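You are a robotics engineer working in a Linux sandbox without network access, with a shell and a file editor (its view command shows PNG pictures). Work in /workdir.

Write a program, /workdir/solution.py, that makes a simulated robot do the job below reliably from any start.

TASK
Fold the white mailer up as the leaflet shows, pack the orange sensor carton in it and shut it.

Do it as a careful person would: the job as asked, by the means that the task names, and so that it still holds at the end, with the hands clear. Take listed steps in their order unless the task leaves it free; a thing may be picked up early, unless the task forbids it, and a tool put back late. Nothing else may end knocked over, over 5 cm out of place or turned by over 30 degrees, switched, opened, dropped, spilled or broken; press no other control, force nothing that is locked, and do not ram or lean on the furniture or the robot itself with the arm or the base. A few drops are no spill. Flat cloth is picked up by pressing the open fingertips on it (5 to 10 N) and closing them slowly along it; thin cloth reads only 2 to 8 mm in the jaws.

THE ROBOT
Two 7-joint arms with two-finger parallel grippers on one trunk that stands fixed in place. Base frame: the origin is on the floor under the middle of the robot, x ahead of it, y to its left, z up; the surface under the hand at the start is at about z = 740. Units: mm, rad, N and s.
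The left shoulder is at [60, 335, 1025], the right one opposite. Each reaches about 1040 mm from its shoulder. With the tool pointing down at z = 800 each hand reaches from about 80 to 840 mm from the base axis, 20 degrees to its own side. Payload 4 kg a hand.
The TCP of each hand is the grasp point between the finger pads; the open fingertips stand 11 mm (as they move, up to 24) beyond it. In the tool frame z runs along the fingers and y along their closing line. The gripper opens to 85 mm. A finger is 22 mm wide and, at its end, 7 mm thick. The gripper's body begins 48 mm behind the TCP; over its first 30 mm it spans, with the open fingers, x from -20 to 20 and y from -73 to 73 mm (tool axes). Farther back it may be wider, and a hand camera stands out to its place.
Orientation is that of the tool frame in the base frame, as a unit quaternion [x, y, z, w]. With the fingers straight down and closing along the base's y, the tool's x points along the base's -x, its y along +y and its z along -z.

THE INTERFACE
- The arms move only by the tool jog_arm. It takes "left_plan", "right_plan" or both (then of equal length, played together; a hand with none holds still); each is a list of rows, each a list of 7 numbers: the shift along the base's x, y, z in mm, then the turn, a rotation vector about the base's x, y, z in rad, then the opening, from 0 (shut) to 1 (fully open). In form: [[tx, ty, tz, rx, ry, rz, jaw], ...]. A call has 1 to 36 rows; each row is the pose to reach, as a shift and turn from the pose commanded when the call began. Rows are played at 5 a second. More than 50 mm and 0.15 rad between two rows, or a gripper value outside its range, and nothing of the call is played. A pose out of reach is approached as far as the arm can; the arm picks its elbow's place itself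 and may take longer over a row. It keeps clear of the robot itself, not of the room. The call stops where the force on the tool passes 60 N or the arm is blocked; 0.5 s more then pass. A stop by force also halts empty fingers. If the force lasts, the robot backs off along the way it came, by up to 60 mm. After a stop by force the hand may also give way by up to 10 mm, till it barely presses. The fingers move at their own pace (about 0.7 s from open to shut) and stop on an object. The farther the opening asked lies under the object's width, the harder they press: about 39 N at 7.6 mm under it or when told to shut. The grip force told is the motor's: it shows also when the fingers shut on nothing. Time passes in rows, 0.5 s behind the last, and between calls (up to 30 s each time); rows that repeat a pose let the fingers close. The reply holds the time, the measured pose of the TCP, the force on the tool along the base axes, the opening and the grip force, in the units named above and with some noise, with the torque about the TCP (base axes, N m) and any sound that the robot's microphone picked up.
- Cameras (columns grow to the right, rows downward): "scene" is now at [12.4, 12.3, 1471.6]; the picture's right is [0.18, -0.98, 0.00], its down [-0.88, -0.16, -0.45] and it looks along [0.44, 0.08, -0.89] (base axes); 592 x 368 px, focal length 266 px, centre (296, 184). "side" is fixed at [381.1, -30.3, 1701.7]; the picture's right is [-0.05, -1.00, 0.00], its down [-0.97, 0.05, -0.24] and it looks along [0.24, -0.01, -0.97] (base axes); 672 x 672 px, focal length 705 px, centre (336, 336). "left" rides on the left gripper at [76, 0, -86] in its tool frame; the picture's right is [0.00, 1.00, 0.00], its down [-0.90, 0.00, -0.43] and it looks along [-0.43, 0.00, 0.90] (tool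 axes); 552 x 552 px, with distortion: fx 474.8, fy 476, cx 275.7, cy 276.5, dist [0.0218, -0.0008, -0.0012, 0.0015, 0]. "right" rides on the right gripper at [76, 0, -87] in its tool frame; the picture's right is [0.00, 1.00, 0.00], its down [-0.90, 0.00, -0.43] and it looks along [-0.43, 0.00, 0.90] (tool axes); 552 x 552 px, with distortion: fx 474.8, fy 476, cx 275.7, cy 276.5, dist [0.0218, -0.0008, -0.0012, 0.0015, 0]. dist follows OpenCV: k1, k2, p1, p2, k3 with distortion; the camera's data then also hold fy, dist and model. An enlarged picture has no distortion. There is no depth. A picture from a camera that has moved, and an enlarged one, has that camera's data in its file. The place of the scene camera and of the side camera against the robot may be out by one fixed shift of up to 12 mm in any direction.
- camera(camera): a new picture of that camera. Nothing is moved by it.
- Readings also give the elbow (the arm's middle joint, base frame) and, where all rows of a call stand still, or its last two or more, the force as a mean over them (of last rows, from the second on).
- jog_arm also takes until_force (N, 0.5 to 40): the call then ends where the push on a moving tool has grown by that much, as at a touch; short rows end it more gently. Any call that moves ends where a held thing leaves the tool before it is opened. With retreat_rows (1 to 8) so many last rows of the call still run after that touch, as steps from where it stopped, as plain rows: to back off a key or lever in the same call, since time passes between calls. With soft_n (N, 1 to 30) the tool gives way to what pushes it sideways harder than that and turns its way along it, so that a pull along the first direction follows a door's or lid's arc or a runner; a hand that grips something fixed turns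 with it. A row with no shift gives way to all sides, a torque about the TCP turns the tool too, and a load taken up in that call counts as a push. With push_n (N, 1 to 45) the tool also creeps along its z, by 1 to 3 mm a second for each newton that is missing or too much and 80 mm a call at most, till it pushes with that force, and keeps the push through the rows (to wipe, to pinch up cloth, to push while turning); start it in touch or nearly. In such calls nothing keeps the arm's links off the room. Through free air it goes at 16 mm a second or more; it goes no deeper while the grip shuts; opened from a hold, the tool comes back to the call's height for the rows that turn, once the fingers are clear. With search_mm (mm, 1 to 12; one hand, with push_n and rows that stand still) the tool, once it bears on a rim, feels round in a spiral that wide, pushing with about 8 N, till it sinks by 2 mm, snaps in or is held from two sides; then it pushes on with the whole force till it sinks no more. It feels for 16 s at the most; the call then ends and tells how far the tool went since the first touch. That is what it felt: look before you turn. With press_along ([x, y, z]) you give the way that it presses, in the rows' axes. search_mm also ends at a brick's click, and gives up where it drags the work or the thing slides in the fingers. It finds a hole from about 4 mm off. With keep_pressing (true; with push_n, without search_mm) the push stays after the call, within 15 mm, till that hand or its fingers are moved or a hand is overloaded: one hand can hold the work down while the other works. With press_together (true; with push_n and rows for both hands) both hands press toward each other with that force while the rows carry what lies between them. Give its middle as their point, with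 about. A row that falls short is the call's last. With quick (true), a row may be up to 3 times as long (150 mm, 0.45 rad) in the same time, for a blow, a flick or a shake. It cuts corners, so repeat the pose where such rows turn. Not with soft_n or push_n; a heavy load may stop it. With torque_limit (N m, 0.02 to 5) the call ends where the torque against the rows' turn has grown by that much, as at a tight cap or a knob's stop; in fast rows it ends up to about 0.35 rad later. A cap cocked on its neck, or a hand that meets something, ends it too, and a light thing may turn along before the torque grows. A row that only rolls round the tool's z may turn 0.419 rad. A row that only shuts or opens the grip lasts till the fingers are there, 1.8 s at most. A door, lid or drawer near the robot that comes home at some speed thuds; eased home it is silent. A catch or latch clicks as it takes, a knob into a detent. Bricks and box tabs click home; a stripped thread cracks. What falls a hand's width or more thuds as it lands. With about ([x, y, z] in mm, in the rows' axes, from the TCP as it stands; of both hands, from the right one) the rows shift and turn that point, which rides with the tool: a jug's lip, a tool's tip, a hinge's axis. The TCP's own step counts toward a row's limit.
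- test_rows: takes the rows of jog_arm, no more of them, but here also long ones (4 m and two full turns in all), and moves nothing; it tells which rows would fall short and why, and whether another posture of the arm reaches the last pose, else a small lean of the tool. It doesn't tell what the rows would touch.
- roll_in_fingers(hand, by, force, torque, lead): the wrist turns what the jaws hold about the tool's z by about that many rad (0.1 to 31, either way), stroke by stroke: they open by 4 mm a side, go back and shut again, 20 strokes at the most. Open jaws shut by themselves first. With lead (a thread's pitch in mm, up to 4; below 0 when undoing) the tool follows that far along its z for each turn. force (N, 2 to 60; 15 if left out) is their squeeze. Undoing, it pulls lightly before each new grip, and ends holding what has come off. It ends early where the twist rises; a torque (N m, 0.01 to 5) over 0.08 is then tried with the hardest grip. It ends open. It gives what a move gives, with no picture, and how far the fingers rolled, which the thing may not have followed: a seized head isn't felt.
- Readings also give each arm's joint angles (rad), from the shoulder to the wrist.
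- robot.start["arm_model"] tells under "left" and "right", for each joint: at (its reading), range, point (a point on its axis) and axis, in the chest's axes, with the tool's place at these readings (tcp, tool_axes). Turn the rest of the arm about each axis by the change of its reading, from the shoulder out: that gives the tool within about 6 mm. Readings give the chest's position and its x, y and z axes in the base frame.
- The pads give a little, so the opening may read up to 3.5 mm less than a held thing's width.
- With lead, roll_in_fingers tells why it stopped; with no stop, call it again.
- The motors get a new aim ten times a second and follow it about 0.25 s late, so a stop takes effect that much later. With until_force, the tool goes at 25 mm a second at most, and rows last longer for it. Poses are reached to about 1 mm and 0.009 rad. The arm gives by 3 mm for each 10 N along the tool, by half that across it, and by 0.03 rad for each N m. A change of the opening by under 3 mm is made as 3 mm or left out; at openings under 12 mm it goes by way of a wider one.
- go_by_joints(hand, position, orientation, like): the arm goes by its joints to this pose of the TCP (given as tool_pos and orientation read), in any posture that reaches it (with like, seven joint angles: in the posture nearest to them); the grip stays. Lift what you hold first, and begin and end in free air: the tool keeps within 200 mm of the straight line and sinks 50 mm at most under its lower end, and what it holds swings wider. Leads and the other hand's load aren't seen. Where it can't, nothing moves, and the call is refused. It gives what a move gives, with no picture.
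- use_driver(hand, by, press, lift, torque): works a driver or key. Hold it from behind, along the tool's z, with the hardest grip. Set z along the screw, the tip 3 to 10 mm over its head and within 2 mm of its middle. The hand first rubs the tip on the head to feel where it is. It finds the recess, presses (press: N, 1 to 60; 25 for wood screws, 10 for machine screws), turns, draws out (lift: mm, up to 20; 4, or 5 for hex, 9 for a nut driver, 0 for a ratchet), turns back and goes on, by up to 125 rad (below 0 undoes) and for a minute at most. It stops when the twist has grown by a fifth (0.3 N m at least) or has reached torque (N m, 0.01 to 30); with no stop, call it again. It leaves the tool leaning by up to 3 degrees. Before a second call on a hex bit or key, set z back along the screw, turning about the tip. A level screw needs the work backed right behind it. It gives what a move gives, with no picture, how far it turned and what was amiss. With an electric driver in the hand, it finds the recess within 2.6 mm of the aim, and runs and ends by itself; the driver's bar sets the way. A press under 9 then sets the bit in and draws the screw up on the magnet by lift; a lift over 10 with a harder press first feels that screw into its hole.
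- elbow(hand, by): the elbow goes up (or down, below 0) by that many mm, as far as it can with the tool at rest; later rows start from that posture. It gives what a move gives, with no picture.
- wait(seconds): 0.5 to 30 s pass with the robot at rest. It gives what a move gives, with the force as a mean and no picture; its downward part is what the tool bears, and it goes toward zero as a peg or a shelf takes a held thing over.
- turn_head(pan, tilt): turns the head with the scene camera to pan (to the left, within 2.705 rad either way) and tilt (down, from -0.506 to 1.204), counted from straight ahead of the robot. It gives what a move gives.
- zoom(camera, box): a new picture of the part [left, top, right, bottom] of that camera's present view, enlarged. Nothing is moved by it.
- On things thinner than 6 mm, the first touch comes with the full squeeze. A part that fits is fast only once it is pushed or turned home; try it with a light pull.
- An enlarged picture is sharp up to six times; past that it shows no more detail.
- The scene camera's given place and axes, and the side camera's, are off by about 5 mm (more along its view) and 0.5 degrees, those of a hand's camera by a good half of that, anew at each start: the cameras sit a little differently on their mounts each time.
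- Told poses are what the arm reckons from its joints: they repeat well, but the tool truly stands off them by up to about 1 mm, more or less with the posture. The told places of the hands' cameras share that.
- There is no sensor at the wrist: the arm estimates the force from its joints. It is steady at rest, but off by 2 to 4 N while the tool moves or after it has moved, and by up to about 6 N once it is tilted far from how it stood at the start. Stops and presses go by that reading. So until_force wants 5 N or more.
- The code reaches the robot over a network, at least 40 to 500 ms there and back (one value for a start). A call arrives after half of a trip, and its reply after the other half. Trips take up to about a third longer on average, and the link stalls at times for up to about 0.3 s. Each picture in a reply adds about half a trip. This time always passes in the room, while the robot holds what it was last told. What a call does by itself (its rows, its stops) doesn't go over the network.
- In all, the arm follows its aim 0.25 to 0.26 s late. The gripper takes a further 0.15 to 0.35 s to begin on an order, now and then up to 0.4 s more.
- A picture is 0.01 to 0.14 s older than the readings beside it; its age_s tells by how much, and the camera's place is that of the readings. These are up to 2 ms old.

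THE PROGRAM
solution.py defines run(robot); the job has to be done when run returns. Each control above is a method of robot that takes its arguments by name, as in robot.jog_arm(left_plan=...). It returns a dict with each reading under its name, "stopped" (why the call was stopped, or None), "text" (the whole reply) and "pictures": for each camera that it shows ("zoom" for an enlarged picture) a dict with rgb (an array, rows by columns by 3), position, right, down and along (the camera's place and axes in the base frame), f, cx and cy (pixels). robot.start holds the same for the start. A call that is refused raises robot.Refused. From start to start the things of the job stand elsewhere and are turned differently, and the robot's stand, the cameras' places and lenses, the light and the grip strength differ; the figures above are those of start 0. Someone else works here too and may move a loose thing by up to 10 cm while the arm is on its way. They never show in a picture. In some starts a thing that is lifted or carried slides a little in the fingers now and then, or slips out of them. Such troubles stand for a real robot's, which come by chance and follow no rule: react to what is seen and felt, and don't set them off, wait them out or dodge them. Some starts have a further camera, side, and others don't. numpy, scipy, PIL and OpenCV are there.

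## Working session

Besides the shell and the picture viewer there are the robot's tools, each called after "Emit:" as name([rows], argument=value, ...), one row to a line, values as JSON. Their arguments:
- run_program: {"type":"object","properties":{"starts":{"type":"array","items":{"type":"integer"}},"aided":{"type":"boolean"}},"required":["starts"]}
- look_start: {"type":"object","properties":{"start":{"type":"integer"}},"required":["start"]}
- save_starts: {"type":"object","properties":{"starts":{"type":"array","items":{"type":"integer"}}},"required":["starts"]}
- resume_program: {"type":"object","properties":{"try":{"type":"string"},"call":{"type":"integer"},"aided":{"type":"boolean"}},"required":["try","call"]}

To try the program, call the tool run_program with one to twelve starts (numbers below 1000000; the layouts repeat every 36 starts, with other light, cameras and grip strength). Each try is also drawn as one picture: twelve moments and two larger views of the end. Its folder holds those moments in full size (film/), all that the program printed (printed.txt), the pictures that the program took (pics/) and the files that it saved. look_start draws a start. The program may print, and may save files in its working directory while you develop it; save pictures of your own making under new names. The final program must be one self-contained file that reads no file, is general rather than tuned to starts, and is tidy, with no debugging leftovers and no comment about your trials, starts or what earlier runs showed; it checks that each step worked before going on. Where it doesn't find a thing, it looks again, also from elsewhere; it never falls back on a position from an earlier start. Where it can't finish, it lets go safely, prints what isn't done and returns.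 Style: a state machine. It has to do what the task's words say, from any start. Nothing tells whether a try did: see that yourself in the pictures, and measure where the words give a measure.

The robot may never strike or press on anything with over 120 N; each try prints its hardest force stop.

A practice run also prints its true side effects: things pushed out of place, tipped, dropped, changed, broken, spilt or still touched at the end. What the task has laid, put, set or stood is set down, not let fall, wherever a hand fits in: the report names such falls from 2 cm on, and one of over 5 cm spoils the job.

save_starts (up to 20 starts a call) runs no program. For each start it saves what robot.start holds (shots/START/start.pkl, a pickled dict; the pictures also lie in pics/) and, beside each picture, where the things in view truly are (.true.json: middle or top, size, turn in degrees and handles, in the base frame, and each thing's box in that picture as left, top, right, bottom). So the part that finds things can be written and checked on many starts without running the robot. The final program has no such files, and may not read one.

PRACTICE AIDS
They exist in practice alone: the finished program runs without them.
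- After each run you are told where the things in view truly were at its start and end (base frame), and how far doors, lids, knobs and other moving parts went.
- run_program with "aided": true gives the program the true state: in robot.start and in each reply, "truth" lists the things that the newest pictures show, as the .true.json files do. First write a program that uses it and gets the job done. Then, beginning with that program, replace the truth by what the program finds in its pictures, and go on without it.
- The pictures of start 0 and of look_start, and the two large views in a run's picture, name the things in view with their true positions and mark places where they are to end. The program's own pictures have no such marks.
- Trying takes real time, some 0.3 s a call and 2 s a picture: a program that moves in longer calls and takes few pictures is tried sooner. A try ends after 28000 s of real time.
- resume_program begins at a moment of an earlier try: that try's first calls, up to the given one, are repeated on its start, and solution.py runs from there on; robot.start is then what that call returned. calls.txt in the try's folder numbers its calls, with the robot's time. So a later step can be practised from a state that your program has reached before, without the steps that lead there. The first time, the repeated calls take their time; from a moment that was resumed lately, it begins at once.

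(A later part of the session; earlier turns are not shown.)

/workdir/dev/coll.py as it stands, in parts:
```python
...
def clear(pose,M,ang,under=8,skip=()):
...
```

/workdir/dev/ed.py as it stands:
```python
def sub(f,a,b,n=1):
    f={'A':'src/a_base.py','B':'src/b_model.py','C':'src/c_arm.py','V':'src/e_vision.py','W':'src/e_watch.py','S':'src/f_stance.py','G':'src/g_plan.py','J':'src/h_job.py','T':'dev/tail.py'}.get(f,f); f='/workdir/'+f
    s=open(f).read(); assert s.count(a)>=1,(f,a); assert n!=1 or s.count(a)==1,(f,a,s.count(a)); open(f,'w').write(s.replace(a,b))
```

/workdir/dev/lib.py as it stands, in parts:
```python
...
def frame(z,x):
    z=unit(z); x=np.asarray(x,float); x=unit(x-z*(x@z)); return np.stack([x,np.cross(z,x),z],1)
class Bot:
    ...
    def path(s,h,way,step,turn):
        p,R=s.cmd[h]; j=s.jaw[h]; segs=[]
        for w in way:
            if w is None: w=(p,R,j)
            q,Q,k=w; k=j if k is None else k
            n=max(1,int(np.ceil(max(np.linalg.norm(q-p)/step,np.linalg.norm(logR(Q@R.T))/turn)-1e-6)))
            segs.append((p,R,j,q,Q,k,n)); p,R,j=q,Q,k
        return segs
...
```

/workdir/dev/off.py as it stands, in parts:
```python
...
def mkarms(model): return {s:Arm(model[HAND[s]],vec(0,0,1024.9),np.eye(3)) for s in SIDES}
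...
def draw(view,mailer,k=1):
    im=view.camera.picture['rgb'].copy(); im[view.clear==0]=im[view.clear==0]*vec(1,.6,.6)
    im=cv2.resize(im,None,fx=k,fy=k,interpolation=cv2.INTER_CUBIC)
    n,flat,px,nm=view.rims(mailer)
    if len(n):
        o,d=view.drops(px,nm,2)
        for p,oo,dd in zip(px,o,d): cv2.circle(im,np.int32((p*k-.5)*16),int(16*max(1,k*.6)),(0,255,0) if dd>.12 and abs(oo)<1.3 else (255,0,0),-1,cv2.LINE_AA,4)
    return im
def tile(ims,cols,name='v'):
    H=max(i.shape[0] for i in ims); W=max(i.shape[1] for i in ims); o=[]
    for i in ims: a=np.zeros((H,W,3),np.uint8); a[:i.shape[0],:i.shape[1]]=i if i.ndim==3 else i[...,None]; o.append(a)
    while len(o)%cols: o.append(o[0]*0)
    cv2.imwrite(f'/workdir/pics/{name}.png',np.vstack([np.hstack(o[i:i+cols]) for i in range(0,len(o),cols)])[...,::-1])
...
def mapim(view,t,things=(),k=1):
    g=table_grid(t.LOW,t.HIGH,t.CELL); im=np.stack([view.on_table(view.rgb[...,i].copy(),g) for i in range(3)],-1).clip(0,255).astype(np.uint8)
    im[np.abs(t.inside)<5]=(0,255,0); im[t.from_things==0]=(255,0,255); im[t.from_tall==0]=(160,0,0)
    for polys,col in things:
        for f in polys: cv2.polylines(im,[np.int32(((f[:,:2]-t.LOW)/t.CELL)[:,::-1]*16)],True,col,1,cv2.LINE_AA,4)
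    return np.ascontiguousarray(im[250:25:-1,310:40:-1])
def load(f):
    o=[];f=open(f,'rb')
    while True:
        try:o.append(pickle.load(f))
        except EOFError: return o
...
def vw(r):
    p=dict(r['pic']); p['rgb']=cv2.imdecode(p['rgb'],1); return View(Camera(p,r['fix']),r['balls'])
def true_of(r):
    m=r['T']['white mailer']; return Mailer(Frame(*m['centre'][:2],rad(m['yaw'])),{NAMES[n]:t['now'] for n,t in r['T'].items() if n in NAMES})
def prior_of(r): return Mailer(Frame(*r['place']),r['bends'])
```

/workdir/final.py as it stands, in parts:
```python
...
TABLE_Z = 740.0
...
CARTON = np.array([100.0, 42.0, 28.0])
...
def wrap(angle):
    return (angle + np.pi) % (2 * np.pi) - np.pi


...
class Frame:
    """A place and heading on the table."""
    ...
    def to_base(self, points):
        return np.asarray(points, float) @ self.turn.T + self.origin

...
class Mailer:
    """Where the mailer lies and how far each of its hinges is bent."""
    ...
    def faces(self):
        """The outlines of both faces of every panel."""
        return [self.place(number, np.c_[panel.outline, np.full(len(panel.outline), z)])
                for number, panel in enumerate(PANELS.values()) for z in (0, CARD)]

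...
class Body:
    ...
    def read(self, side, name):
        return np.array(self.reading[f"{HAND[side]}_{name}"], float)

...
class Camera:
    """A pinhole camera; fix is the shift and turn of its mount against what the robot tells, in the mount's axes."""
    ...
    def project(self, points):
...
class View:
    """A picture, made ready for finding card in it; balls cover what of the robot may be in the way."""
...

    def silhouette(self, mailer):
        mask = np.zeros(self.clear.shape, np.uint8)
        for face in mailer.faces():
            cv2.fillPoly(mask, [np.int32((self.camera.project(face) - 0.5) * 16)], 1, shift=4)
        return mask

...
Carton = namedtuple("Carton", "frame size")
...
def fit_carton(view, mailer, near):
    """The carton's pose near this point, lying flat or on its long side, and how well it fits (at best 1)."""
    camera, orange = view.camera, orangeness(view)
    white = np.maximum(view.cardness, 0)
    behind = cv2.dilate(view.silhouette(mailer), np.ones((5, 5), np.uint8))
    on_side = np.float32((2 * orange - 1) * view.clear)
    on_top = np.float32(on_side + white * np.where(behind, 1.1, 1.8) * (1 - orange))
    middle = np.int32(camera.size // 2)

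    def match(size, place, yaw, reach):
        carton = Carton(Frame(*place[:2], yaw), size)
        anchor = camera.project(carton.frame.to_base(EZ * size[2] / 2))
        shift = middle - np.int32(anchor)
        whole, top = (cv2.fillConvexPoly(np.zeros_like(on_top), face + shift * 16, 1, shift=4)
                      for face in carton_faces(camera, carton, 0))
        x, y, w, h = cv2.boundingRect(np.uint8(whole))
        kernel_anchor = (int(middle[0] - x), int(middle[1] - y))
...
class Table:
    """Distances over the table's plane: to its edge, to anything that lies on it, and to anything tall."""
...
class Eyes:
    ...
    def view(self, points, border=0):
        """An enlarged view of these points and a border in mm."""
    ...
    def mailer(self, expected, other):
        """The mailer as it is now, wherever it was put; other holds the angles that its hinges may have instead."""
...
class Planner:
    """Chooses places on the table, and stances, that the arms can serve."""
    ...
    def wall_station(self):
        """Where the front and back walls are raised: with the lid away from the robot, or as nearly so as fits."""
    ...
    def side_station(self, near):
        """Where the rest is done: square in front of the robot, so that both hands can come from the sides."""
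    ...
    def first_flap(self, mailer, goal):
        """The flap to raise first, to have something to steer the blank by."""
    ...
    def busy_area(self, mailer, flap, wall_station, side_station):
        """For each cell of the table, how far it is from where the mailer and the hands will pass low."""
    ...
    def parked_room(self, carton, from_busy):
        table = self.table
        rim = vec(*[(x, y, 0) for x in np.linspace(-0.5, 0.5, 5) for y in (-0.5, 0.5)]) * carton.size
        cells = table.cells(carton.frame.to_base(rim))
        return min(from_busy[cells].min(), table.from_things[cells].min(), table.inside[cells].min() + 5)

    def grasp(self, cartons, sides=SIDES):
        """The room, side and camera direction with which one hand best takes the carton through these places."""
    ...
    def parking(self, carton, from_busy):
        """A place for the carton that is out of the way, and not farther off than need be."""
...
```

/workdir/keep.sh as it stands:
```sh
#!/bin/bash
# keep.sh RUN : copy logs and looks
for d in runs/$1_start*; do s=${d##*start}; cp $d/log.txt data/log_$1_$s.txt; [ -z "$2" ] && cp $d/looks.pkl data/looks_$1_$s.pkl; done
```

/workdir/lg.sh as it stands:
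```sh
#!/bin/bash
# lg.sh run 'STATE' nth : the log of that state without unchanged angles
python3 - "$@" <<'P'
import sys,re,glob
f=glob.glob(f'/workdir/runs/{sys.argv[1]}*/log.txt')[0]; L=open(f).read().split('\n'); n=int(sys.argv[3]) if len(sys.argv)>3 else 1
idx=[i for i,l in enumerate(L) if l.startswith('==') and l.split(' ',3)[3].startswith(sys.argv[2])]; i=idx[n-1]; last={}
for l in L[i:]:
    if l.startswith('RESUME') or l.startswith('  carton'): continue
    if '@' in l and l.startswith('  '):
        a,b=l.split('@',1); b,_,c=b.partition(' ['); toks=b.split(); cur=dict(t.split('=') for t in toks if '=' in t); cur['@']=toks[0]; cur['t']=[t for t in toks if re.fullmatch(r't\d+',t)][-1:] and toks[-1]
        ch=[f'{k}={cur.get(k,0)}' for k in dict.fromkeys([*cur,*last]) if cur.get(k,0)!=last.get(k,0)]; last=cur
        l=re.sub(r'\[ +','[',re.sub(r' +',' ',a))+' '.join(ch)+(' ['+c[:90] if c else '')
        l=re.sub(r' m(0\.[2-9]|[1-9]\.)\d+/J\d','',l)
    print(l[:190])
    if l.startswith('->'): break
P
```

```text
truly, at the end (base frame, mm): white mailer middle [439.0, -28.0, 741.0], turned -90.0 degrees; orange sensor carton middle [438.0, -32.0, 757.0], turned -90.0 degrees; white mailer inside top [443.0, -28.0, 743.0], turned -90.0 degrees; white mailer right wall top middle [439.0, -114.0, 796.0], turned to 93.0 degrees (shut 90.0, open 0.0); white mailer right outer wall middle [439.0, -117.0, 769.0], turned to 89.5 degrees (shut 90.0, open 0.0); white mailer right inner wall middle [439.0, -110.0, 769.0], turned to 86.3 degrees (shut 90.0, open 0.0); white mailer right back ear middle [468.0, -114.0, 767.0], turned to 89.4 degrees (shut 90.0, open 0.0); white mailer right lid wing middle [440.0, -101.0, 775.0], turned to 103.1 degrees (shut 90.0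, open 0.0); white mailer left wall top middle [439.0, 57.0, 796.0], turned to 91.6 degrees (shut 90.0, open 0.0); white mailer left outer wall middle [439.0, 60.0, 769.0], turned to 89.5 degrees (shut 90.0, open 0.0); white mailer left front ear middle [410.0, 57.0, 768.0], turned to 89.4 degrees (shut 90.0, open 0.0); white mailer left inner wall middle [439.0, 53.0, 770.0], turned to 87.7 degrees (shut 90.0, open 0.0); white mailer left back ear middle [468.0, 57.0, 767.0], turned to 89.4 degrees (shut 90.0, open 0.0); white mailer left lid wing middle [440.0, 44.0, 775.0], turned to 103.2 degrees (shut 90.0, open 0.0); white mailer lid middle [440.0, -28.0, 794.0], turned to 91.3 degrees (shut 90.0, open 0.0)
truly, parts that move: white mailer right front ear turns from 90 (shut) to 0 (open) degrees: -0 at the start, -39.7 to 172 on the way, 89.4 at the end; white mailer front wall turns from 90 (shut) to 0 (open) degrees: 0 at the start, 0 to 151.4 on the way, 89.2 at the end; white mailer right outer wall turns from 90 (shut) to 0 (open) degrees: -0 at the start, -0 to 90.8 on the way, 89.5 at the end; white mailer right wall top turns from 90 (shut) to 0 (open) degrees: -0 at the start, -2.5 to 94.5 on the way, 93 at the end; white mailer right inner wall turns from 90 (shut) to 0 (open) degrees: -0 at the start, -0 to 110.7 on the way, 86.3 at the end; white mailer left inner wall turns from 90 (shut) to 0 (open) degrees: -0 at the start, -0.1 to 110.6 on the way, 87.7 at the end; white mailer left front ear turns from 90 (shut) to 0 (open) degrees: -0 at the start, -39.7 to 172 on the way, 89.4 at the end; white mailer left wall top turns from 90 (shut) to 0 (open) degrees: -0 at the start, -2.5 to 95 on the way, 91.6 at the end
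Setback while trying to put the carton out of the way: the fingers don't have the carton any more
The carton is packed and the mailer is shut.
t=920 SHUT {'PARK()': 2} @439,-28,-90.0 fr=89 ba=91 li=91 tu=88 Lfe=89 Lbe=89 Lo=90 Lr=92 Li=88 Lw=103 Rfe=89 Rbe=89 Ro=90 Rr=93 Ri=86 Rw=103

start 101: the program ran to its end; ended at 915 s after 428 calls; force stops 1, the hardest at 60 N; side effects: none; picture: runs/055_start101/film.png
truly, at the start (base frame, mm): white mailer middle [521.0, -5.0, 741.0], turned 165.0 degrees; orange sensor carton middle [542.0, 365.0, 754.0], turned -87.0 degrees; white mailer inside top [520.0, -9.0, 743.0], turned 165.0 degrees; white mailer back wall middle [501.0, -82.0, 741.0], turned to -0.0 degrees (shut 90.0, open 0.0); white mailer right back ear middle [398.0, -53.0, 741.0], turned to 0.0 degrees (shut 90.0, open 0.0); white mailer lid middle [482.0, -157.0, 741.0], turned to -0.0 degrees (shut 90.0, open 0.0); white mailer right lid wing middle [388.0, -133.0, 741.0], turned to 0.0 degrees (shut 90.0, open 0.0); white mailer right outer wall middle [409.0, 24.0, 741.0], turned to -0.0 degrees (shut 90.0, open 0.0); white mailer right wall top middle [379.0, 32.0, 741.0], turned to -0.0 degrees (shut 90.0, open 0.0); white mailer right inner wall middle [350.0, 39.0, 741.0], turned to 0.0 degrees (shut 90.0, open 0.0); white mailer tuck flap middle [463.0, -228.0, 741.0], turned to -0.0 degrees (shut 90.0, open 0.0); white mailer left back ear middle [606.0, -108.0, 741.0], turned to 0.0 degrees (shut 90.0, open 0.0); white mailer left lid wing middle [576.0, -182.0, 741.0], turned to 0.0 degrees (shut 90.0, open 0.0); white mailer front wall middle [541.0, 71.0, 741.0], turned to 0.0 degrees (shut 90.0, open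 0.0); white mailer right front ear middle [437.0, 97.0, 741.0], turned to -0.0 degrees (shut 90.0, open 0.0); white mailer left outer wall middle [634.0, -35.0, 741.0], turned to -0.0 degrees (shut 90.0, open 0.0)
truly, at the end (base frame, mm): white mailer middle [422.0, 33.0, 741.0], turned -89.0 degrees; orange sensor carton middle [420.0, 42.0, 757.0], turned -90.0 degrees; white mailer left wall top middle [421.0, 118.0, 796.0], turned to 93.5 degrees (shut 90.0, open 0.0); white mailer left outer wall middle [421.0, 121.0, 769.0], turned to 89.5 degrees (shut 90.0, open 0.0); white mailer left front ear middle [392.0, 118.0, 768.0], turned to 89.4 degrees (shut 90.0, open 0.0); white mailer left back ear middle [450.0, 118.0, 767.0], turned to 89.4 degrees (shut 90.0, open 0.0); white mailer left inner wall middle [421.0, 114.0, 769.0], turned to 85.8 degrees (shut 90.0, open 0.0); white mailer left lid wing middle [422.0, 105.0, 775.0], turned to 103.2 degrees (shut 90.0, open 0.0); white mailer right wall top middle [423.0, -52.0, 796.0], turned to 91.3 degrees (shut 90.0, open 0.0); white mailer right outer wall middle [423.0, -56.0, 769.0], turned to 89.5 degrees (shut 90.0, open 0.0); white mailer lid middle [423.0, 33.0, 795.0], turned to 90.8 degrees (shut 90.0, open 0.0); white mailer right back ear middle [452.0, -52.0, 767.0], turned to 89.4 degrees (shut 90.0, open 0.0); white mailer right inner wall middle [423.0, -49.0, 770.0], turned to 87.9 degrees (shut 90.0, open 0.0); white mailer right lid wing middle [424.0, -40.0, 775.0], turned to 103.0 degrees (shut 90.0, open 0.0)
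truly, parts that move: white mailer back wall turns from 90 (shut) to 0 (open) degrees: -0 at the start, -0.1 to 148.8 on the way, 91.1 at the end; white mailer right back ear turns from 90 (shut) to 0 (open) degrees: 0 at the start, -30.2 to 172 on the way, 89.4 at the end; white mailer lid turns from 90 (shut) to 0 (open) degrees: -0 at the start, -9.6 to 90.8 on the way, 90.8 at the end; white mailer right lid wing turns from 90 (shut) to 0 (open) degrees: 0 at the start, 0 to 172 on the way, 103 at the end; white mailer right outer wall turns from 90 (shut) to 0 (open) degrees: -0 at the start, -2 to 90.7 on the way, 89.5 at the end; white mailer right wall top turns from 90 (shut) to 0 (open) degrees: -0 at the start, -2.4 to 94.4 on the way, 91.3 at the end; white mailer right inner wall turns from 90 (shut) to 0 (open) degrees: 0 at the start, 0 to 108.9 on the way, 87.9 at the end; white mailer tuck flap turns from 90 (shut) to 0 (open) degrees: -0 at the start, -51.6 to 112.2 on the way, 88.7 at the end
Setback while trying to slide the mailer into reach: the fingers don't have the flap
Setback while trying to fold the ears in: stopped in row 6 (left hand): the force on the tool passed its limit at 60 N (the readings are from after the stop)
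The carton is packed and the mailer is shut.
t=914 SHUT {'STEER(0,)': 2, 'FOLD_EARS(1,)': 2} @422,33,-89.0 fr=89 ba=91 li=91 tu=89 Lfe=89 Lbe=89 Lo=90 Lr=94 Li=86 Lw=103 Rfe=89 Rbe=89 Ro=90 Rr=91 Ri=88 Rw=103
```

```bash
cd /workdir; ./keep.sh 055; ./lg.sh 055_start79 "PACK" 1 | cut -c1-170; grep -E "CARTON|^== .* PACK" runs/055_start79/log.txt | tail -12
```

```text
== 339 764 PACK
 340 770 L(0 -1 0|30.0) R(1 -1 1|31.3) r[51 -52 110] fr=90 ba=89 li=6 tu=-3 Lfe=89 Lbe=90 Lo=90 Lr=93 Li=86 Rfe=89 Rbe=89 Ro=90 Rr=92 Ri=87 @=462,-39,-88.0 t=t0
  glance err 1.1,-1.1,-0.1 {} share 0.94 views 1 cpu 0.1
 342 774 L(0 -1 1|30.0) R(1 -1 1|2.7) r[51 -51 45] @=461,-39,-88.0
 343 775 L(0 -1 1|30.0) R(-2 -3 21|3.1) r[51 -51 45] @=462,-39,-88.0
  glance err 1.2,-1.5,-0.2 {} share 0.93 views 1 cpu 0.1
 345 780 L(1 -1 -1|69.9) R(-1 -3 21|3.1) l[-150 226 93] 
  CARTON [684.4 117.4] 68 42.0 q 0.91 [683.0, 117.0, 754.0] 68.0
 347 784 L(-2 -1 -1|69.9) R(-1 -3 20|3.1) l[-150 228 20] @=462,-38,-88.0
 348 786 L(-0 -1 1|42.0) R(-0 -3 22|3.1) l[-150 229 15] 
 349 787 L(-1 -2 -1|42.0) R(-1 -3 20|3.1) l[-150 227 28] 
 350 794 L(1 -1 -1|42.0) R(-1 -3 21|3.1) l[-166 7 190] 
 351 796 L(0 -1 -1|42.0) R(-1 -3 22|3.1) l[-170 -45 31] Lbe=89
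 352 799 L(0 -0 -1|42.0) R(-1 -3 21|3.1) l[-9 -44 86] 
 353 800 L(-0 -0 -0|42.0) R(-1 -3 21|3.1) l[-10 -1 82] li=-3 tu=-10
 354 802 L(-1 -1 -0|42.0) R(-1 -2 20|3.1) l[-10 -1 24] ba=88 li=-8
 355 803 L(-2 -1 1|42.0) R(-0 -3 21|3.1) l[-10 -1 18] li=-9
 356 806 L(-1 -1 -1|50.4) R(-0 -2 21|3.1) l[-9 -1 76] ba=89 li=-4
 357 808 L(-0 1 -1|50.4) R(-0 -2 21|3.1) l[-9 -50 115] li=-2
== 357 808 WITHDRAW
 358 811 L(-0 1 -1|50.4) R(1 1 1|27.9) r[94 -52 120] 
 359 815 L(0 0 -0|30.4) R(1 0 1|30.9) l[-442 -27 277] r[358 -52 276] 
== 359 815 INSPECT
  mailer err 1.4,-0.9,0.1 {} share 0.87,0.85 views 1 cpu 1.5
  CARTON [493.6  -4.5] 0 42.0 q 0.91 [458.0, -32.0, 757.0] -88.0
->  PACK @461,-39,-87.9 fr=90 ba=90 li=-4 tu=-9 Lfe=90 Lbe=90 Lo=89 Lr=92 Li=87 Rfe=94 Rbe=93 Ro=89 Rr=92 Ri=87 
  CARTON [445. -31.] 95 42.0 q 0.81 [457.0, -31.0, 757.0] -87.0
  CARTON [491.5  -2.5] 0 42.0 q 0.90 [457.0, -31.0, 757.0] -87.0
== 387 875 PACK
  CARTON [425.1 -73.4] 18 28.0 q 0.00 [455.0, -30.0, 757.0] -86.0
  CARTON [423.9  47.6] 114 42.0 q 0.65 [455.0, -30.0, 757.0] -86.0
  CARTON [377.4  56.5] 5 42.0 q 0.00 [455.0, -30.0, 757.0] -86.0
  CARTON [489.4  -2.2] 1 42.0 q 0.91 [455.0, -30.0, 757.0] -86.0
== 400 905 PACK
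  CARTON [422.  -73.5] 18 28.0 q 0.00 [454.0, -30.0, 757.0] -86.0
  CARTON [421.6  49.4] 116 42.0 q 0.65 [454.0, -30.0, 757.0] -86.0
  CARTON [374.9  57.8] 6 42.0 q 0.00 [454.0, -30.0, 757.0] -86.0
  CARTON [488.   -1.4] 2 42.0 q 0.90 [454.0, -30.0, 757.0] -86.0
```

```bash
cd /workdir; ./lg.sh 055_start73 "FOLD_EARS 1" 1 | cut -c1-150;  ./lg.sh 055_start101 "FOLD_EARS 1" 1 | cut -c1-150; ./lg.sh 055_start101 "STEER 0" 1 | cut -c1-150
```

```text
== 145 305 FOLD_EARS 1
 146 314 L(1 1 0|73.9) R(0 -1 -0|30.0) l[-170 0 73] fr=90 ba=90 li=9 tu=-2 Lfe=-21 Lbe=-14 Rfe=-21 Rbe=-14 @=425,20,-89.0 t=t0
  glance err 0.5,0.2,-0.3 {} share 0.77 views 1 cpu 0.1
 148 316 L(0 -3 10|74.9) R(0 -1 -0|30.0) l[-169 0 8] 
 149 318 L(0 -2 24|76.8) R(0 -1 -0|30.0) l[-170 0 8] 
  glance err 0.4,0.2,-0.3 {} share 0.75 views 1 cpu 0.1
 151 323 L(0 -2 25|76.8) R(0 -1 2|12.0) r[240 -79 133] 
 152 326 L(0 -2 24|76.8) R(1 -3 2|12.0) r[150 -102 55] 
 153 328 L(0 -2 25|76.8) R(-1 -3 1|31.9) r[114 -96 25] Rfe=-15
 154 332 L(1 -2 25|77.3) R(2 -3 2|36.0) r[85 -45 29] m0.14/J7 fr=91 Rfe=97 Ro=-2 @=430,21,-88.0 t=t2
 155 334 L(1 -2 25|77.3) R(2 -4 1|20.9) r[62 -43 29] m0.11/J7 fr=83 Rfe=144 t=t0 Ro=0
 156 336 L(-0 -2 25|77.3) R(4 -4 1|6.7) r[57 -49 29] m0.13/J7 fr=88 Rfe=172 @=428,21,-89.0
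 157 339 L(-1 -2 25|77.3) R(1 -1 1|31.9) r[150 -42 24] m0.17/J7 fr=86 Rfe=92 @=427,21,-89.0
 158 345 L(-1 -2 25|77.3) R(-1 -0 0|12.0) r[149 23 105] 
 159 350 L(-1 -2 25|77.3) R(1 -2 1|12.0) r[150 91 105] 
 160 352 L(-1 -2 25|77.3) R(1 -2 1|12.0) r[150 103 55] 
 161 353 L(-1 -2 25|77.3) R(2 -1 1|31.9) r[114 96 25] m0.18/J7 ba=89 Rbe=-13
 162 357 L(-2 -0 25|77.3) R(1 -3 1|35.5) r[85 45 29] m0.01/J7 ba=93 Rbe=95 Ro=-2 @=425,21,-90.0 t=t2
 163 359 L(-0 10 25|78.7) R(3 -23 4|30.7) r[74 49 30] m0.00/J7 Lo=2 Rbe=96 @=434,28,-87.0
 164 361 L(-2 11 24|78.7) R(6 -24 4|11.5) r[71 57 30] m0.04/J7 @=438,33,-85.0
 165 364 L(-3 8 24|78.7) R(0 -2 1|32.4) r[150 41 25] m0.02/J7 Rbe=54 @=440,32,-85.0 t=t0 Lo=0 Ro=0
== 165 364 WITHDRAW
 166 366 L(-3 8 24|78.7) R(0 -0 1|32.4) r[225 41 68] m0.11/J7 ba=90
 167 367 L(0 -2 0|72.5) R(0 -0 1|32.4) l[-180 0 31] @=441,29,-84.0 ['stopped in row 3 (left hand): the held thing left the tool; the commanded pose is
 168 369 L(0 -0 0|72.5) R(-0 -0 1|32.4) l[-213 0 91] 
 169 373 L(-0 -2 0|30.0) R(1 1 -0|29.5) l[-380 -1 276] r[420 -10 276] tu=-3
== 169 373 INSPECT
  mailer err 0.4,0.3,-0.3 {ba:(115,90),Rbe:(-12,54)} share 0.74,0.63 views 1 cpu 2.3
->  FOLD_EARS 1 @441,29,-84.3 fr=85 ba=115 li=10 Lfe=-20 Lbe=-15 Rfe=93 Rbe=-12 
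== 158 321 FOLD_EARS 1
 159 329 L(3 0 -0|73.9) R(1 -1 -2|30.0) l[-169 0 73] fr=91 ba=89 li=9 tu=-2 Lfe=-21 Lbe=-14 Rfe=-21 Rbe=-14 @=416,21,-90.0 t=t0
  glance err 0.0,-0.3,0.3 {} share 0.97 views 1 cpu 0.1
 161 331 L(3 -1 4|74.9) R(1 -1 -2|30.0) l[-171 0 8] 
 162 333 L(2 -1 26|78.5) R(1 -1 -2|30.0) l[-171 1 7] 
  glance err -0.1,-0.3,0.3 {} share 0.96 views 1 cpu 0.1
 164 338 L(2 -1 25|77.9) R(1 -2 2|11.9) r[242 -75 133] 
 165 342 L(2 -1 25|77.9) R(3 -2 -1|11.9) r[150 -102 55] m0.19/J4 
 166 344 L(2 -1 25|77.9) R(-1 -1 -1|32.0) r[115 -96 25] Rfe=-17
 167 348 L(1 -1 24|77.9) R(1 -5 -0|36.0) r[86 -45 29] m0.17/J7 fr=92 Lo=2 Rfe=99 Ro=-2 @=419,21,-89.0 t=t2
 168 350 L(1 -1 24|77.9) R(3 -3 -1|21.1) r[63 -44 29] m0.15/J7 fr=82 Rfe=145 t=t0 Lo=0 Ro=0
 169 351 L(1 -1 24|77.9) R(4 -1 -1|7.3) r[57 -49 28] m0.17/J7 fr=88 Rfe=172 @=417,21,-90.0
 170 355 L(0 -2 24|77.9) R(2 -1 -1|32.0) r[151 -42 25] fr=86 Rfe=91
 171 360 L(1 -2 24|77.9) R(2 -1 -1|11.9) r[149 23 105] 
 172 365 L(0 -2 24|77.9) R(0 -1 -1|11.9) r[150 90 105] 
 173 367 L(0 -1 24|77.9) R(1 -1 -0|11.9) r[149 103 55] 
 174 369 L(0 -2 24|77.9) R(2 -2 -2|32.0) r[113 95 25] m0.16/J7 Rbe=-13
 175 372 L(-1 -1 24|78.5) R(2 -6 -1|36.0) r[86 44 29] m0.01/J7 ba=93 Lo=2 Rbe=96 Ro=-2 @=414,21,-91.0 t=t2
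 176 374 L(1 -0 4|75.2) R(2 -3 0|11.2) r[77 46 30] m0.01/J7 ba=91 Rbe=84 @=416,36,-90.0 t=t0 Lo=0 Ro=0 ['stopped in row 6 (left hand): the force on th
SETBACK stopped in row 6 (left hand): the force on the tool passed its limit at 60 N (the readings are from after the stop)
== 176 374 WITHDRAW
 177 376 L(1 -1 4|75.2) R(1 -1 -2|20.8) r[152 47 73] m0.11/J7 ba=90 Rbe=55
 178 378 L(1 -0 -1|74.2) R(1 -1 -2|20.8) l[-213 1 91] li=8
 179 383 L(1 -2 -1|30.0) R(1 -0 -2|29.7) l[-380 6 277] r[421 3 277] 
== 179 383 INSPECT
  mailer err -0.0,-0.1,0.4 {} share 0.96,0.96 views 1 cpu 2.5
->  FOLD_EARS 1 @416,36,-89.6 fr=85 ba=90 li=8 tu=-2 Lfe=-21 Lbe=-14 Rfe=91 Rbe=55 
== 54 89 STEER 0
 55 95 L(0 -3 -0|30.0) R(-1 -1 1|56.1) r[28 -80 84] fr=42 @=522,-5,165.0 t=t0
  glance err 0.8,0.1,0.5 {} share 0.97 views 1 cpu 0.1
 57 97 L(0 -3 -0|30.0) R(1 -0 0|56.1) r[27 -79 15] 
 58 98 L(0 -3 0|30.0) R(0 -0 -1|30.0) r[28 -79 14] 
 59 99 L(0 -3 -0|30.0) R(0 1 2|24.4) r[28 -73 16] fr=43 @=521,-12,166.0
 60 101 L(0 -3 0|30.0) R(-0 2 5|22.1) r[28 -67 18] fr=46 @=518,-18,165.0
 61 103 L(0 -3 0|30.0) R(-2 2 13|15.8) r[28 -60 23] fr=59
 62 104 L(0 -3 -0|30.0) R(-2 4 15|13.5) r[28 -56 25] fr=65
 63 105 L(0 -3 -0|30.0) R(-2 4 15|13.5) r[28 -56 25] 
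SETBACK the fingers don't have the flap
== 63 105 WITHDRAW
 64 108 L(0 -3 0|30.0) R(-1 -0 0|38.9) r[28 -51 112] fr=42 @=515,-30,166.0
 65 112 L(0 -1 1|30.0) R(-0 2 -1|29.7) l[199 -367 276] r[-1 408 277] 
== 65 112 INSPECT
  mailer err 0.8,-0.8,-0.2 {} share 0.97,0.98 views 1 cpu 0.8
->  STEER 0 @514,-29,165.8 fr=42 
```

```bash
cd /workdir; cat > t10.py <<'E'
import glob,re,sys
for run in sys.argv[1:]:
  rows={}
  for f in sorted(glob.glob(f'data/log_{run}_*.txt')):
    st=None; hold=None
    for l in open(f):
        if l.startswith('=='): st=l.split(' ',3)[3].strip(); hold=None
        if st and st.startswith('FOLD_EARS'):
            m=re.search(r' ([lr])\[ *(-?\d+) +(-?\d+) +(-?\d+)\]',l)
            if not m: continue
            x,y,z=map(int,m.groups()[1:])
            if hold is None: hold='flap' if abs(x)>100 else 'floor'
            if 83<=abs(x)<=88 and 40<abs(y)<50:
                w='ba' if y>0 else 'fr'; a=re.search(w+r'=(\d+)',l).group(1); e=re.search(('L' if x<0 else 'R')+w[0]+r'e=(\d+)',l).group(1); t=re.search(r' t(\d+)',l).group(1)
                rows.setdefault((hold,w),[]).append(f'{a}/{e}'+(f't{t}' if t!='0' else ''))
  for k,v in sorted(rows.items()): print(run,k,' '.join(v))
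E
python3 t10.py 054 055; ./lg.sh 055_start84 "FOLD_EARS 1" 1 | cut -c1-150 | head -22
```

```text
054 ('flap', 'ba') 93/99t1 88/100 93/99 93/96t1 89/98 89/99 92/98t1 93/99 89/99 90/97 88/99 93/99 90/99 92/98t1 92/97t1 88/99
054 ('flap', 'fr') 92/102t1 88/99 93/100t1 88/95 88/101 92/100t1 90/98 89/96 92/96 89/100 89/100 89/99 92/100t1 90/98 90/99
054 ('floor', 'ba') 89/102 89/100 88/103 88/99 89/99
054 ('floor', 'fr') 89/102 88/101 89/104 93/103 88/101
055 ('flap', 'ba') 93/96t2 84/100 92/100t2 86/100 93/95t2 82/97 92/98t2 86/100t1 92/97t2 92/96t2 93/97t2 86/97 93/98t2
055 ('flap', 'fr') 92/99t2 93/97t2 86/100 91/97t2 89/97t1 87/98 89/95t1 91/97t2 92/97t2 89/98t1 91/99t2
055 ('floor', 'ba') 87/99 88/100 90/98 88/101 87/100 87/100 87/102 87/101 86/101 88/98 88/100
055 ('floor', 'fr') 87/98 86/100 87/97 88/105 88/100 89/101 88/101 86/103 87/101 91/99 88/101
== 159 332 FOLD_EARS 1
 160 339 L(-2 1 -0|0.0) R(1 -0 -0|29.7) l[-55 -8 106] fr=90 ba=86 li=9 tu=-3 Lfe=-25 Lbe=-15 Rfe=-25 Rbe=-15 @=431,-19,-90.0 t=t0
 161 340 L(-1 1 1|0.0) R(1 0 -1|29.7) l[-21 -8 91] 
  glance err 0.7,-0.5,0.0 {} share 0.97 views 1 cpu 0.1
 163 342 L(-2 1 5|0.0) R(1 0 -1|29.7) l[-21 -8 4] 
 164 343 L(-5 5 24|0.0) R(1 0 -1|29.7) l[-21 -8 3] 
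  glance err 0.7,-0.5,0.0 {} share 0.98 views 1 cpu 0.1
 166 349 L(-5 5 25|0.0) R(1 2 1|11.7) r[226 -78 134] 
 167 352 L(-5 5 25|0.0) R(2 4 2|11.7) r[150 -102 55] 
 168 354 L(-5 5 24|0.0) R(-1 3 2|31.5) r[114 -96 25] Rfe=-17
 169 357 L(-5 6 25|0.0) R(2 2 2|34.8) r[85 -45 29] m0.14/J7 fr=89 Rfe=101 @=432,-19,-90.0
 170 359 L(-4 6 25|0.0) R(2 1 2|20.7) r[62 -43 29] m0.13/J7 fr=86 Rfe=145
 171 360 L(-4 6 25|0.0) R(2 -2 4|6.9) r[59 -49 28] m0.15/J7 fr=88 Rfe=172
 172 364 L(-4 6 25|0.0) R(-0 4 2|32.4) r[151 -41 25] m0.15/J7 fr=84 Rfe=90
 173 370 L(-4 6 25|0.0) R(1 4 3|12.3) r[149 24 105] @=432,-20,-90.0
 174 375 L(-4 5 25|0.0) R(2 2 2|12.3) r[149 90 105] 
 175 376 L(-4 5 24|0.0) R(-0 0 1|12.3) r[150 102 55] 
 176 378 L(-4 5 25|0.0) R(0 4 2|32.4) r[114 96 24] Rbe=-11
 177 382 L(-4 5 25|0.0) R(-0 1 3|34.8) r[85 45 29] m0.19/J7 ba=87 li=8 Rbe=100
 178 383 L(-4 5 25|0.0) R(4 -1 2|21.3) r[63 44 29] m0.16/J7 ba=91 Rbe=144
 179 385 L(-4 5 25|0.0) R(4 -2 2|6.9) r[58 52 29] m0.19/J7 ba=90 Rbe=172
 180 388 L(-4 5 25|0.0) R(1 2 4|31.5) r[150 42 25] ba=86 Rbe=91 @=431,-21,-91.0
```

```bash
cd /workdir; ./lg.sh 055_start93 "PARK" 1 | cut -c1-190; ./lg.sh 055_start107 "PARK" 1 | cut -c1-190; grep -h -A12 "^== .* PACK" data/log_05[45]_*.txt | grep -E "42\.0\).* [lr]\[" | grep -oE "\[ *-?[0-9]+ +-?[0-9]+ +(1[0-9][0-9]|2[0-9][0-9])\]" | tr '\n' ' '; ls runs/055_start80/pics | head -30
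```

```text
== 21 26 PARK
 22 41 L(-1 3 0|69.5) R(-0 1 1|29.9) l[-335 -80 139] @=607,-163,-79.0 t=t0
 23 43 L(-0 2 1|69.5) R(-0 0 1|29.9) l[-248 -83 91] 
  CARTON [477.9  65.4] 142 42.0 q 0.97 [477.0, 64.0, 754.0] -38.0
 25 46 L(-2 1 2|69.5) R(-0 0 1|29.9) l[-249 -83 21] 
 26 49 L(-2 1 1|42.0) R(-1 1 0|29.9) l[-250 -83 15] 
 27 49 L(-1 0 -2|42.0) R(-1 1 0|29.9) l[-250 -83 30] 
 28 51 L(-2 1 0|36.7) R(-1 1 0|29.9) l[-243 7 29] @=608,-164,-80.0 ['stopped in row 5 (left hand): the held thing left the tool; the commanded pose is now the
 29 52 L(-2 1 -0|36.7) R(-0 1 0|29.9) l[-238 92 29] 
SETBACK the fingers don't have the carton any more
== 29 52 WITHDRAW
 30 54 L(-0 -0 3|36.7) R(-0 1 0|29.9) l[-238 93 7] 
 31 57 L(-0 1 -0|61.5) R(0 1 0|29.9) l[-238 93 108] 
 32 62 L(0 1 0|29.6) R(-0 1 0|29.9) l[-534 -48 249] r[196 -231 276] 
 33 63 L(0 -1 -1|29.6) R(-0 0 1|29.9) l[-590 -74 277] r[196 -231 276] 
== 33 63 INSPECT
  mailer err 0.5,1.4,0.4 {} share 0.97 views 1 cpu 0.1
  CARTON [508.2  69. ] 148 42.0 q 0.92 [507.0, 69.0, 756.0] -34.0
->  PARK @609,-164,-79.6  
== 21 30 PARK
 22 45 L(1 1 2|69.6) R(1 -0 1|30.4) l[159 295 90] @=423,-141,-10.0 t=t0
  CARTON [633.4 122.4] -1 42.0 q 0.94 [630.0, 123.0, 754.0] 179.0
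 24 48 L(1 1 1|69.6) R(1 -0 2|30.4) l[161 297 22] 
 25 50 L(1 1 0|36.5) R(1 -0 2|30.4) l[161 297 15] 
SETBACK the fingers don't have the carton
== 25 50 WITHDRAW
 26 52 L(0 0 0|36.5) R(1 -0 2|30.4) l[161 297 113] 
 27 56 L(2 -0 1|29.6) R(1 -0 -0|30.4) l[-98 532 276] r[43 -256 276] 
== 27 56 INSPECT
  mailer err -0.1,0.2,-0.1 {} share 0.98 views 1 cpu 0.1
  CARTON [725.5 103.3] 0 42.0 q 0.93 [725.0, 104.0, 754.0] -180.0
->  PARK @423,-141,-10.1  
[-166    7  190] [-211   24  131] [-174   29  191] 000_left.json
000_left.png
000_right.json
000_right.png
000_scene.json
000_scene.png
000_side.json
000_side.png
005_scene.json
005_scene.png
006_zoom.json
006_zoom.png
007_zoom.json
007_zoom.png
008_zoom.json
008_zoom.png
009_zoom.json
009_zoom.png
010_zoom.json
010_zoom.png
013_left.json
013_left.png
015_left.json
015_left.png
018_left.json
018_left.png
020_zoom.json
020_zoom.png
021_zoom.json
021_zoom.png
```

```bash
cd /workdir; cat > t11.py <<'E'
exec(open('dev/off.py').read())
ims=[]
for f in ['055_79','055_76','055_73','055_81','055_91','054_69']:
    L=load(f'data/looks_{f}.pkl'); r=[r for r in L if r['kind']=='carton' and r['state']=='INSPECT' and r['T']['orange sensor carton']['centre'][2]>756][0]
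    v=vw(r); ims.append(cv2.resize(v.camera.picture['rgb'],(400,400)))
L=load('data/looks_055_73.pkl'); r=[r for r in L if r['kind']=='mailer' and r['call']>=169][0]; v=vw(r)
ims+= [cv2.resize(v.camera.picture['rgb'],(400,400)),cv2.resize(draw(v,true_of(r)),(400,400))]
tile(ims,4)
E
python3 t11.py
```

```text
(no output)
```

View /workdir/pics/v.png

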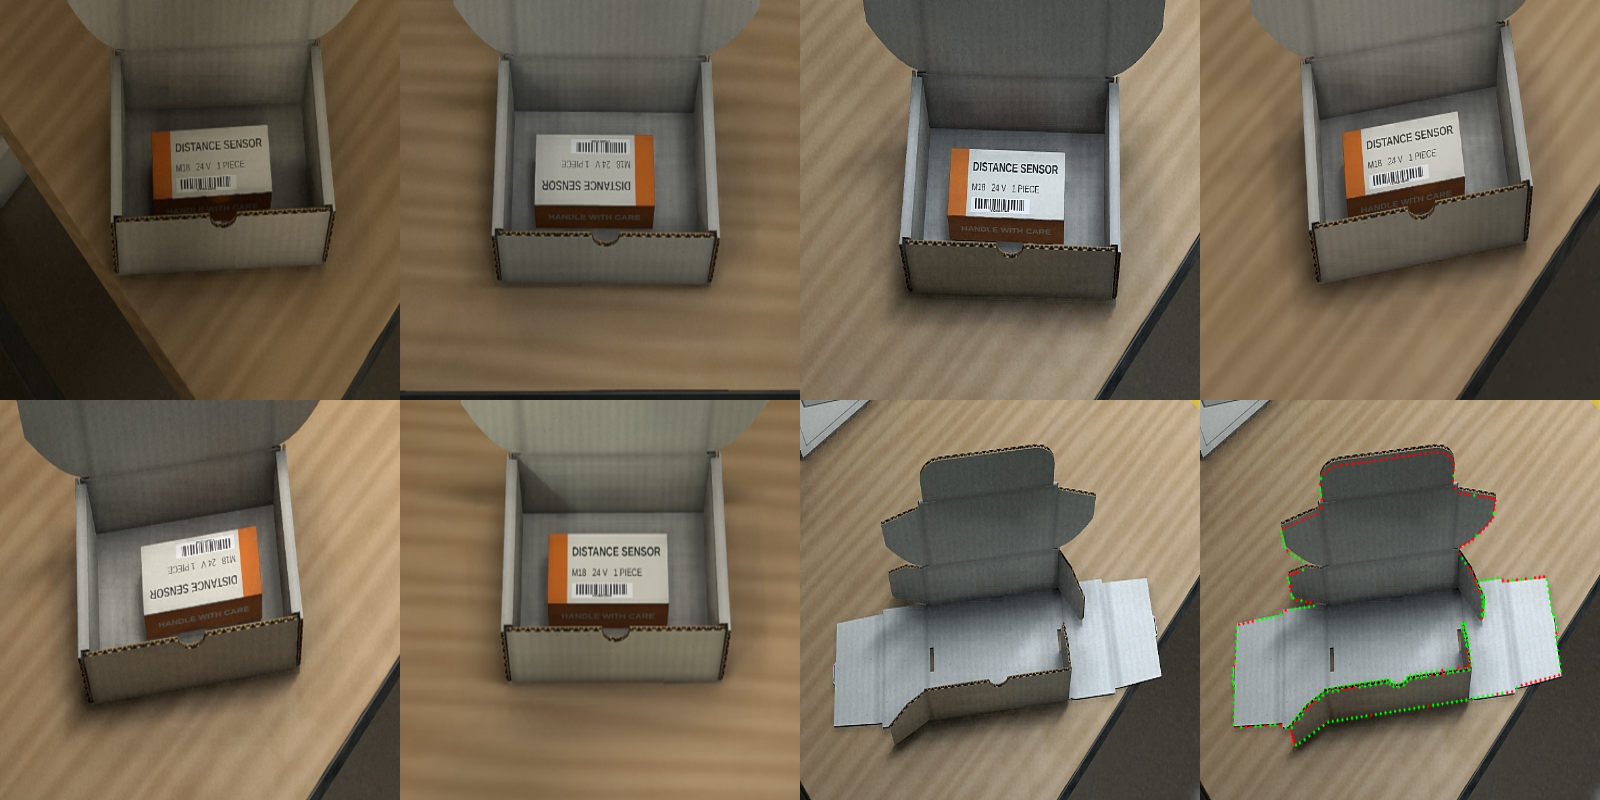

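```bash
cd /workdir; export OMP_NUM_THREADS=1; cat t7.py | head -30; cat > /tmp/e.py <<'E'
exec(open('dev/ed.py').read())
sub('V','''    def silhouette(self, mailer):
        mask = np.zeros(self.clear.shape, np.uint8)
        for face in mailer.faces():
            cv2.fillPoly(mask, [np.int32((self.camera.project(face) - 0.5) * 16)], 1, shift=4)
''','''    def silhouette(self, mailer, height=-np.inf):
        """The part of the picture that the mailer's panels fill; only those count that reach above this height."""
        mask = np.zeros(self.clear.shape, np.uint8)
        for face in mailer.faces():
            if face[:, 2].max() > TABLE_Z + height:
                cv2.fillPoly(mask, [np.int32((self.camera.project(face) - 0.5) * 16)], 1, shift=4)
''')
sub('V','''    middle = np.int32(camera.size // 2)
''','''    may_hide = view.silhouette(mailer, CARTON[2]) > 0
    on_side[may_hide] = np.maximum(on_side[may_hide], -0.15)
    middle = np.int32(camera.size // 2)
''')
E
python3 /tmp/e.py; cat > t7.py <<'E'
exec(open('dev/off.py').read())
import sys
for f in sorted(glob.glob('data/looks_05[345]_*.pkl'))[int(sys.argv[1])::2]:
    out=[]
    for r in load(f):
        if r['kind']!='carton': continue
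        t=r['T']['orange sensor carton']; near=np.array(r['last']) 
        if near.shape!=(3,) or np.linalg.norm(near[:2]-t['centre'][:2])>60: continue
        p=dict(r['pic']); p['rgb']=cv2.imdecode(p['rgb'],1); hand='dist' in p
        if hand: continue
        v=vw(r); c,q=fit_carton(v,prior_of(r),near); e=np.linalg.norm(c.frame.origin[:2]-t['centre'][:2]); a=deg(wrap(2*(c.frame.yaw-rad(t['yaw'])))/2)
        if t['centre'][2]>756.5 or (e>4 and r['state']!='SURVEY') or abs(a)>4 or q<0.8: out.append(f"{r['state'][:4]}{'*'*(t['centre'][2]>756.5)}:{e:.0f}/{a:.0f}/{q:.2f}")
    print(f[11:-4],' '.join(out),flush=True)
E
python3 t7.py 0 > o1.txt & python3 t7.py 1 > o2.txt; wait; sort o1.txt o2.txt | cut -c1-200
```

```text
exec(open('dev/off.py').read())
import sys
ims=[]
for f in sys.argv[1:]:
    for r in load(f'data/looks_{f}.pkl'):
        if r['kind']!='carton' or 'dist' not in r['pic']: continue
        p=dict(r['pic']); p['rgb']=cv2.imdecode(p['rgb'],1); cam=Camera(p)
        hb=r['balls'].reshape(2,-1,4); hb=hb[np.argmin(np.linalg.norm(hb[:,-17,:3]-cam.eye,axis=1))][-17:][FINGER_BALLS]
        v=View(cam,hb); t=r['T']['orange sensor carton']; c=np.array(t['centre'])
        k,q=fit_carton(v,prior_of(r),r['last']); print(f,r['call'],k.frame.origin[:2]-c[:2],round(q,2),v.wood_colour)
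        im=v.camera.picture['rgb'].copy(); im[v.clear==0]=im[v.clear==0]*vec(1,.6,.6)
        for fc in carton_faces(v.camera,k,0): cv2.polylines(im,[fc],True,(0,255,0),2,cv2.LINE_AA,4)
        ims.append(cv2.resize(im,(260,260))); ims.append(cv2.resize(np.uint8(np.dstack([orangeness(v),np.maximum(v.cardness,0),0*v.clear])*255),(260,260)))
tile(ims[:24],6)
053_0 INSP*:2/1/0.88
053_14 INSP*:2/0/0.89
053_19 
053_25 INSP*:2/-1/0.86
053_33 
053_7 
054_37 
054_38 INSP*:2/0/0.86
054_39 INSP*:1/0/0.89
054_41 INSP*:1/0/0.88
054_42 INSP*:2/1/0.89
054_43 
054_49 INSP*:1/0/0.89
054_55 INSP*:2/1/0.90
054_58 INSP*:3/-1/0.88
054_69 INSP*:2/0/0.87
054_70 INSP*:1/1/0.85
054_71 
055_101 INSP*:1/0/0.88
055_107 INSP*:2/-2/0.90
055_73 INSP*:2/0/0.90
055_76 INSP*:2/0/0.89
055_79 INSP*:2/1/0.82 INSP*:2/0/0.82 INSP*:2/0/0.82 INSP*:2/-0/0.82 INSP*:2/0/0.82
055_80 
055_81 INSP*:2/0/0.81
055_84 INSP*:1/0/0.88
055_87 INSP*:1/0/0.88
055_88 INSP*:1/1/0.85
055_91 INSP*:3/-0/0.89
055_93 INSP*:2/0/0.87
```

```bash
cd /workdir; export OMP_NUM_THREADS=1; grep stations runs/055_start80/log.txt | head -1| cut -c1-200; cat > t12.py <<'E'
exec(open('dev/off.py').read())
import sys,re
def table_of(run):
    d=f'runs/{run}'; L=load(f'{d}/looks.pkl'); r=[r for r in L if r['state']=='SURVEY'][-1]; s=int(run.split('start')[1])
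    st=pickle.load(open(f'shots/{s%36}/start.pkl','rb')); n=r['call']+1
    f=[f for f in sorted(glob.glob(f'{d}/pics/*_zoom.png')) if int(os.path.basename(f)[:3])>n][0]
    p=json.load(open(f[:-3]+'json')); p['rgb']=cv2.imread(f)[...,::-1].copy()
    v=View(Camera(p,r['fix']),r['balls']); m=prior_of(r); t=r['T']['orange sensor carton']; C=Carton(Frame(*t['centre'][:2],rad(t['yaw'])),CARTON)
    return st,v,m,C
if __name__=='__main__':
    ims=[]
    for run in sys.argv[1:]:
        st,v,m,C=table_of(run); t=Table(v,m,C); P=Planner(mkarms(st['arm_model']),t); a=P.wall_station(); b=P.side_station(a); fl=P.first_flap(m,a); fb=P.busy_area(m,fl,a,b)
        print(a.place,b.place,fl,P.parked_room(C,fb))
        try: pl=P.parking(C,fb); print(pl.frame.place,P.parked_room(pl,fb),P.grasp([pl]),P.grasp([C,pl]))
        except Setback as e: pl=C; print(e)
        im=mapim(v,t,[(Mailer(a).faces()[::2],(0,0,255)),([pl.frame.to_base([(-50,-21,0),(50,-21,0),(50,21,0),(-50,21,0)])],(255,255,0))])
        im[(np.abs(fb-4)<3)[250:25:-1,310:40:-1]]=(0,255,255); ims.append(cv2.resize(im,None,fx=2.5,fy=2.5))
    tile(ims,2)
E
python3 t12.py 055_start80 055_start81
```

```text
stations [array([430. ,  80. ,  -1.8]), array([430. ,  80. ,  -1.6])] front [  3.    1.8 -12.8  -1.7  -2.9   0.6]
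[430.   120.    -1.31] [460.    40.    -1.57] front -23.0
[668.   280.    -1.03] 8.7876 (40.0, -1, 1) (40.0, -1, 1)
[475.   120.    -1.57] [475.   100.    -1.57] front -46.1504
[716.   248.     2.25] 12.0 (40.0, -1, 1) (40.0, -1, 1)/workdir/src/e_vision.py:363: RuntimeWarning: overflow encountered in multiply
  return np.minimum(cv2.distanceTransform(np.uint8(~mask), cv2.DIST_L2, 5) * self.CELL, 500)
```

View /workdir/pics/v.png

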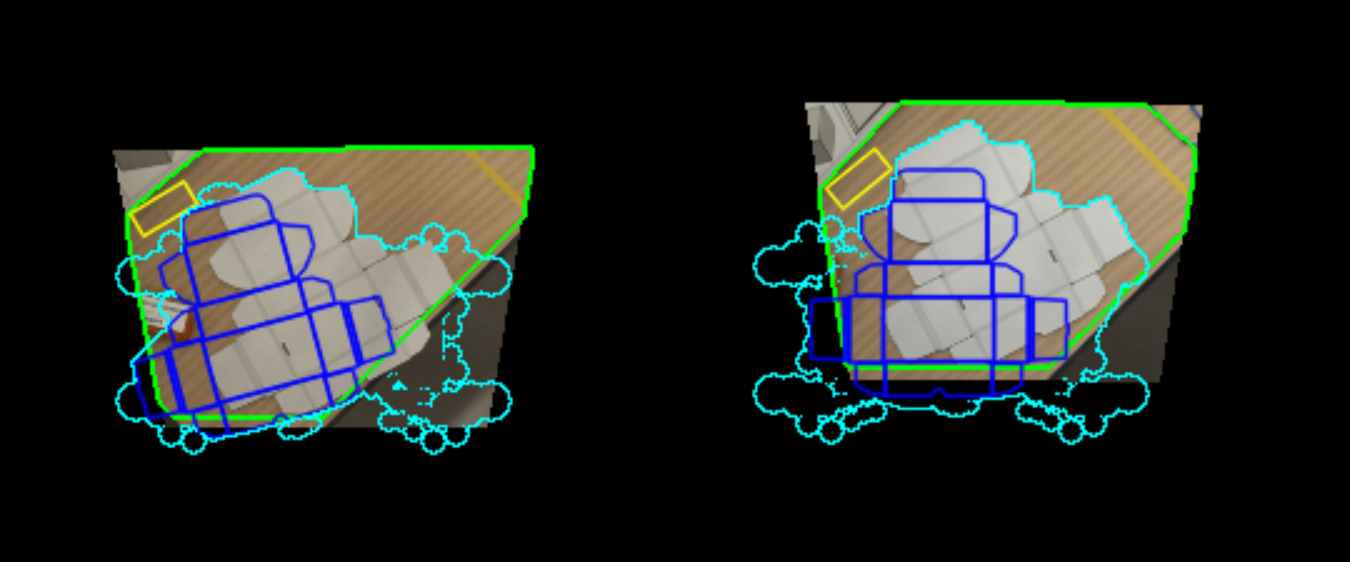

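```bash
cd /workdir; export OMP_NUM_THREADS=1; cat > /tmp/e.py <<'E'
exec(open('dev/ed.py').read())
sub('V','np.minimum(cv2.distanceTransform(np.uint8(~mask), cv2.DIST_L2, 5) * self.CELL, 500)','np.minimum(cv2.distanceTransform(np.uint8(~mask), cv2.DIST_L2, 5), 125) * self.CELL')
sub('t12.py',"""    f=[f for f in sorted(glob.glob(f'{d}/pics/*_zoom.png')) if int(os.path.basename(f)[:3])>n][0]
""","""    F=sorted(glob.glob(f'{d}/pics/0[0-3]*_zoom.png')); fo=lambda f:json.load(open(f[:-3]+'json'))['f']; k=int(os.path.basename(sorted(glob.glob(f'{d}/pics/*_left.png')+glob.glob(f'{d}/pics/*_right.png'))[4])[:3])
    f=[f for f in F if abs(fo(f)-fo(F[0]))<1 and int(os.path.basename(f)[:3])>k][0]
""")
E
python3 /tmp/e.py; python3 t12.py 055_start80 055_start81
```

```text
[415.   100.    -1.83] [430.    80.    -1.57] front 0.0
there is no place for the carton out of the way
[430.    80.    -1.83] [475.    20.    -1.43] front 0.0
[508.   376.     3.82] 19.987598 (40.0, -1, 1) (40.0, -1, 1)
```

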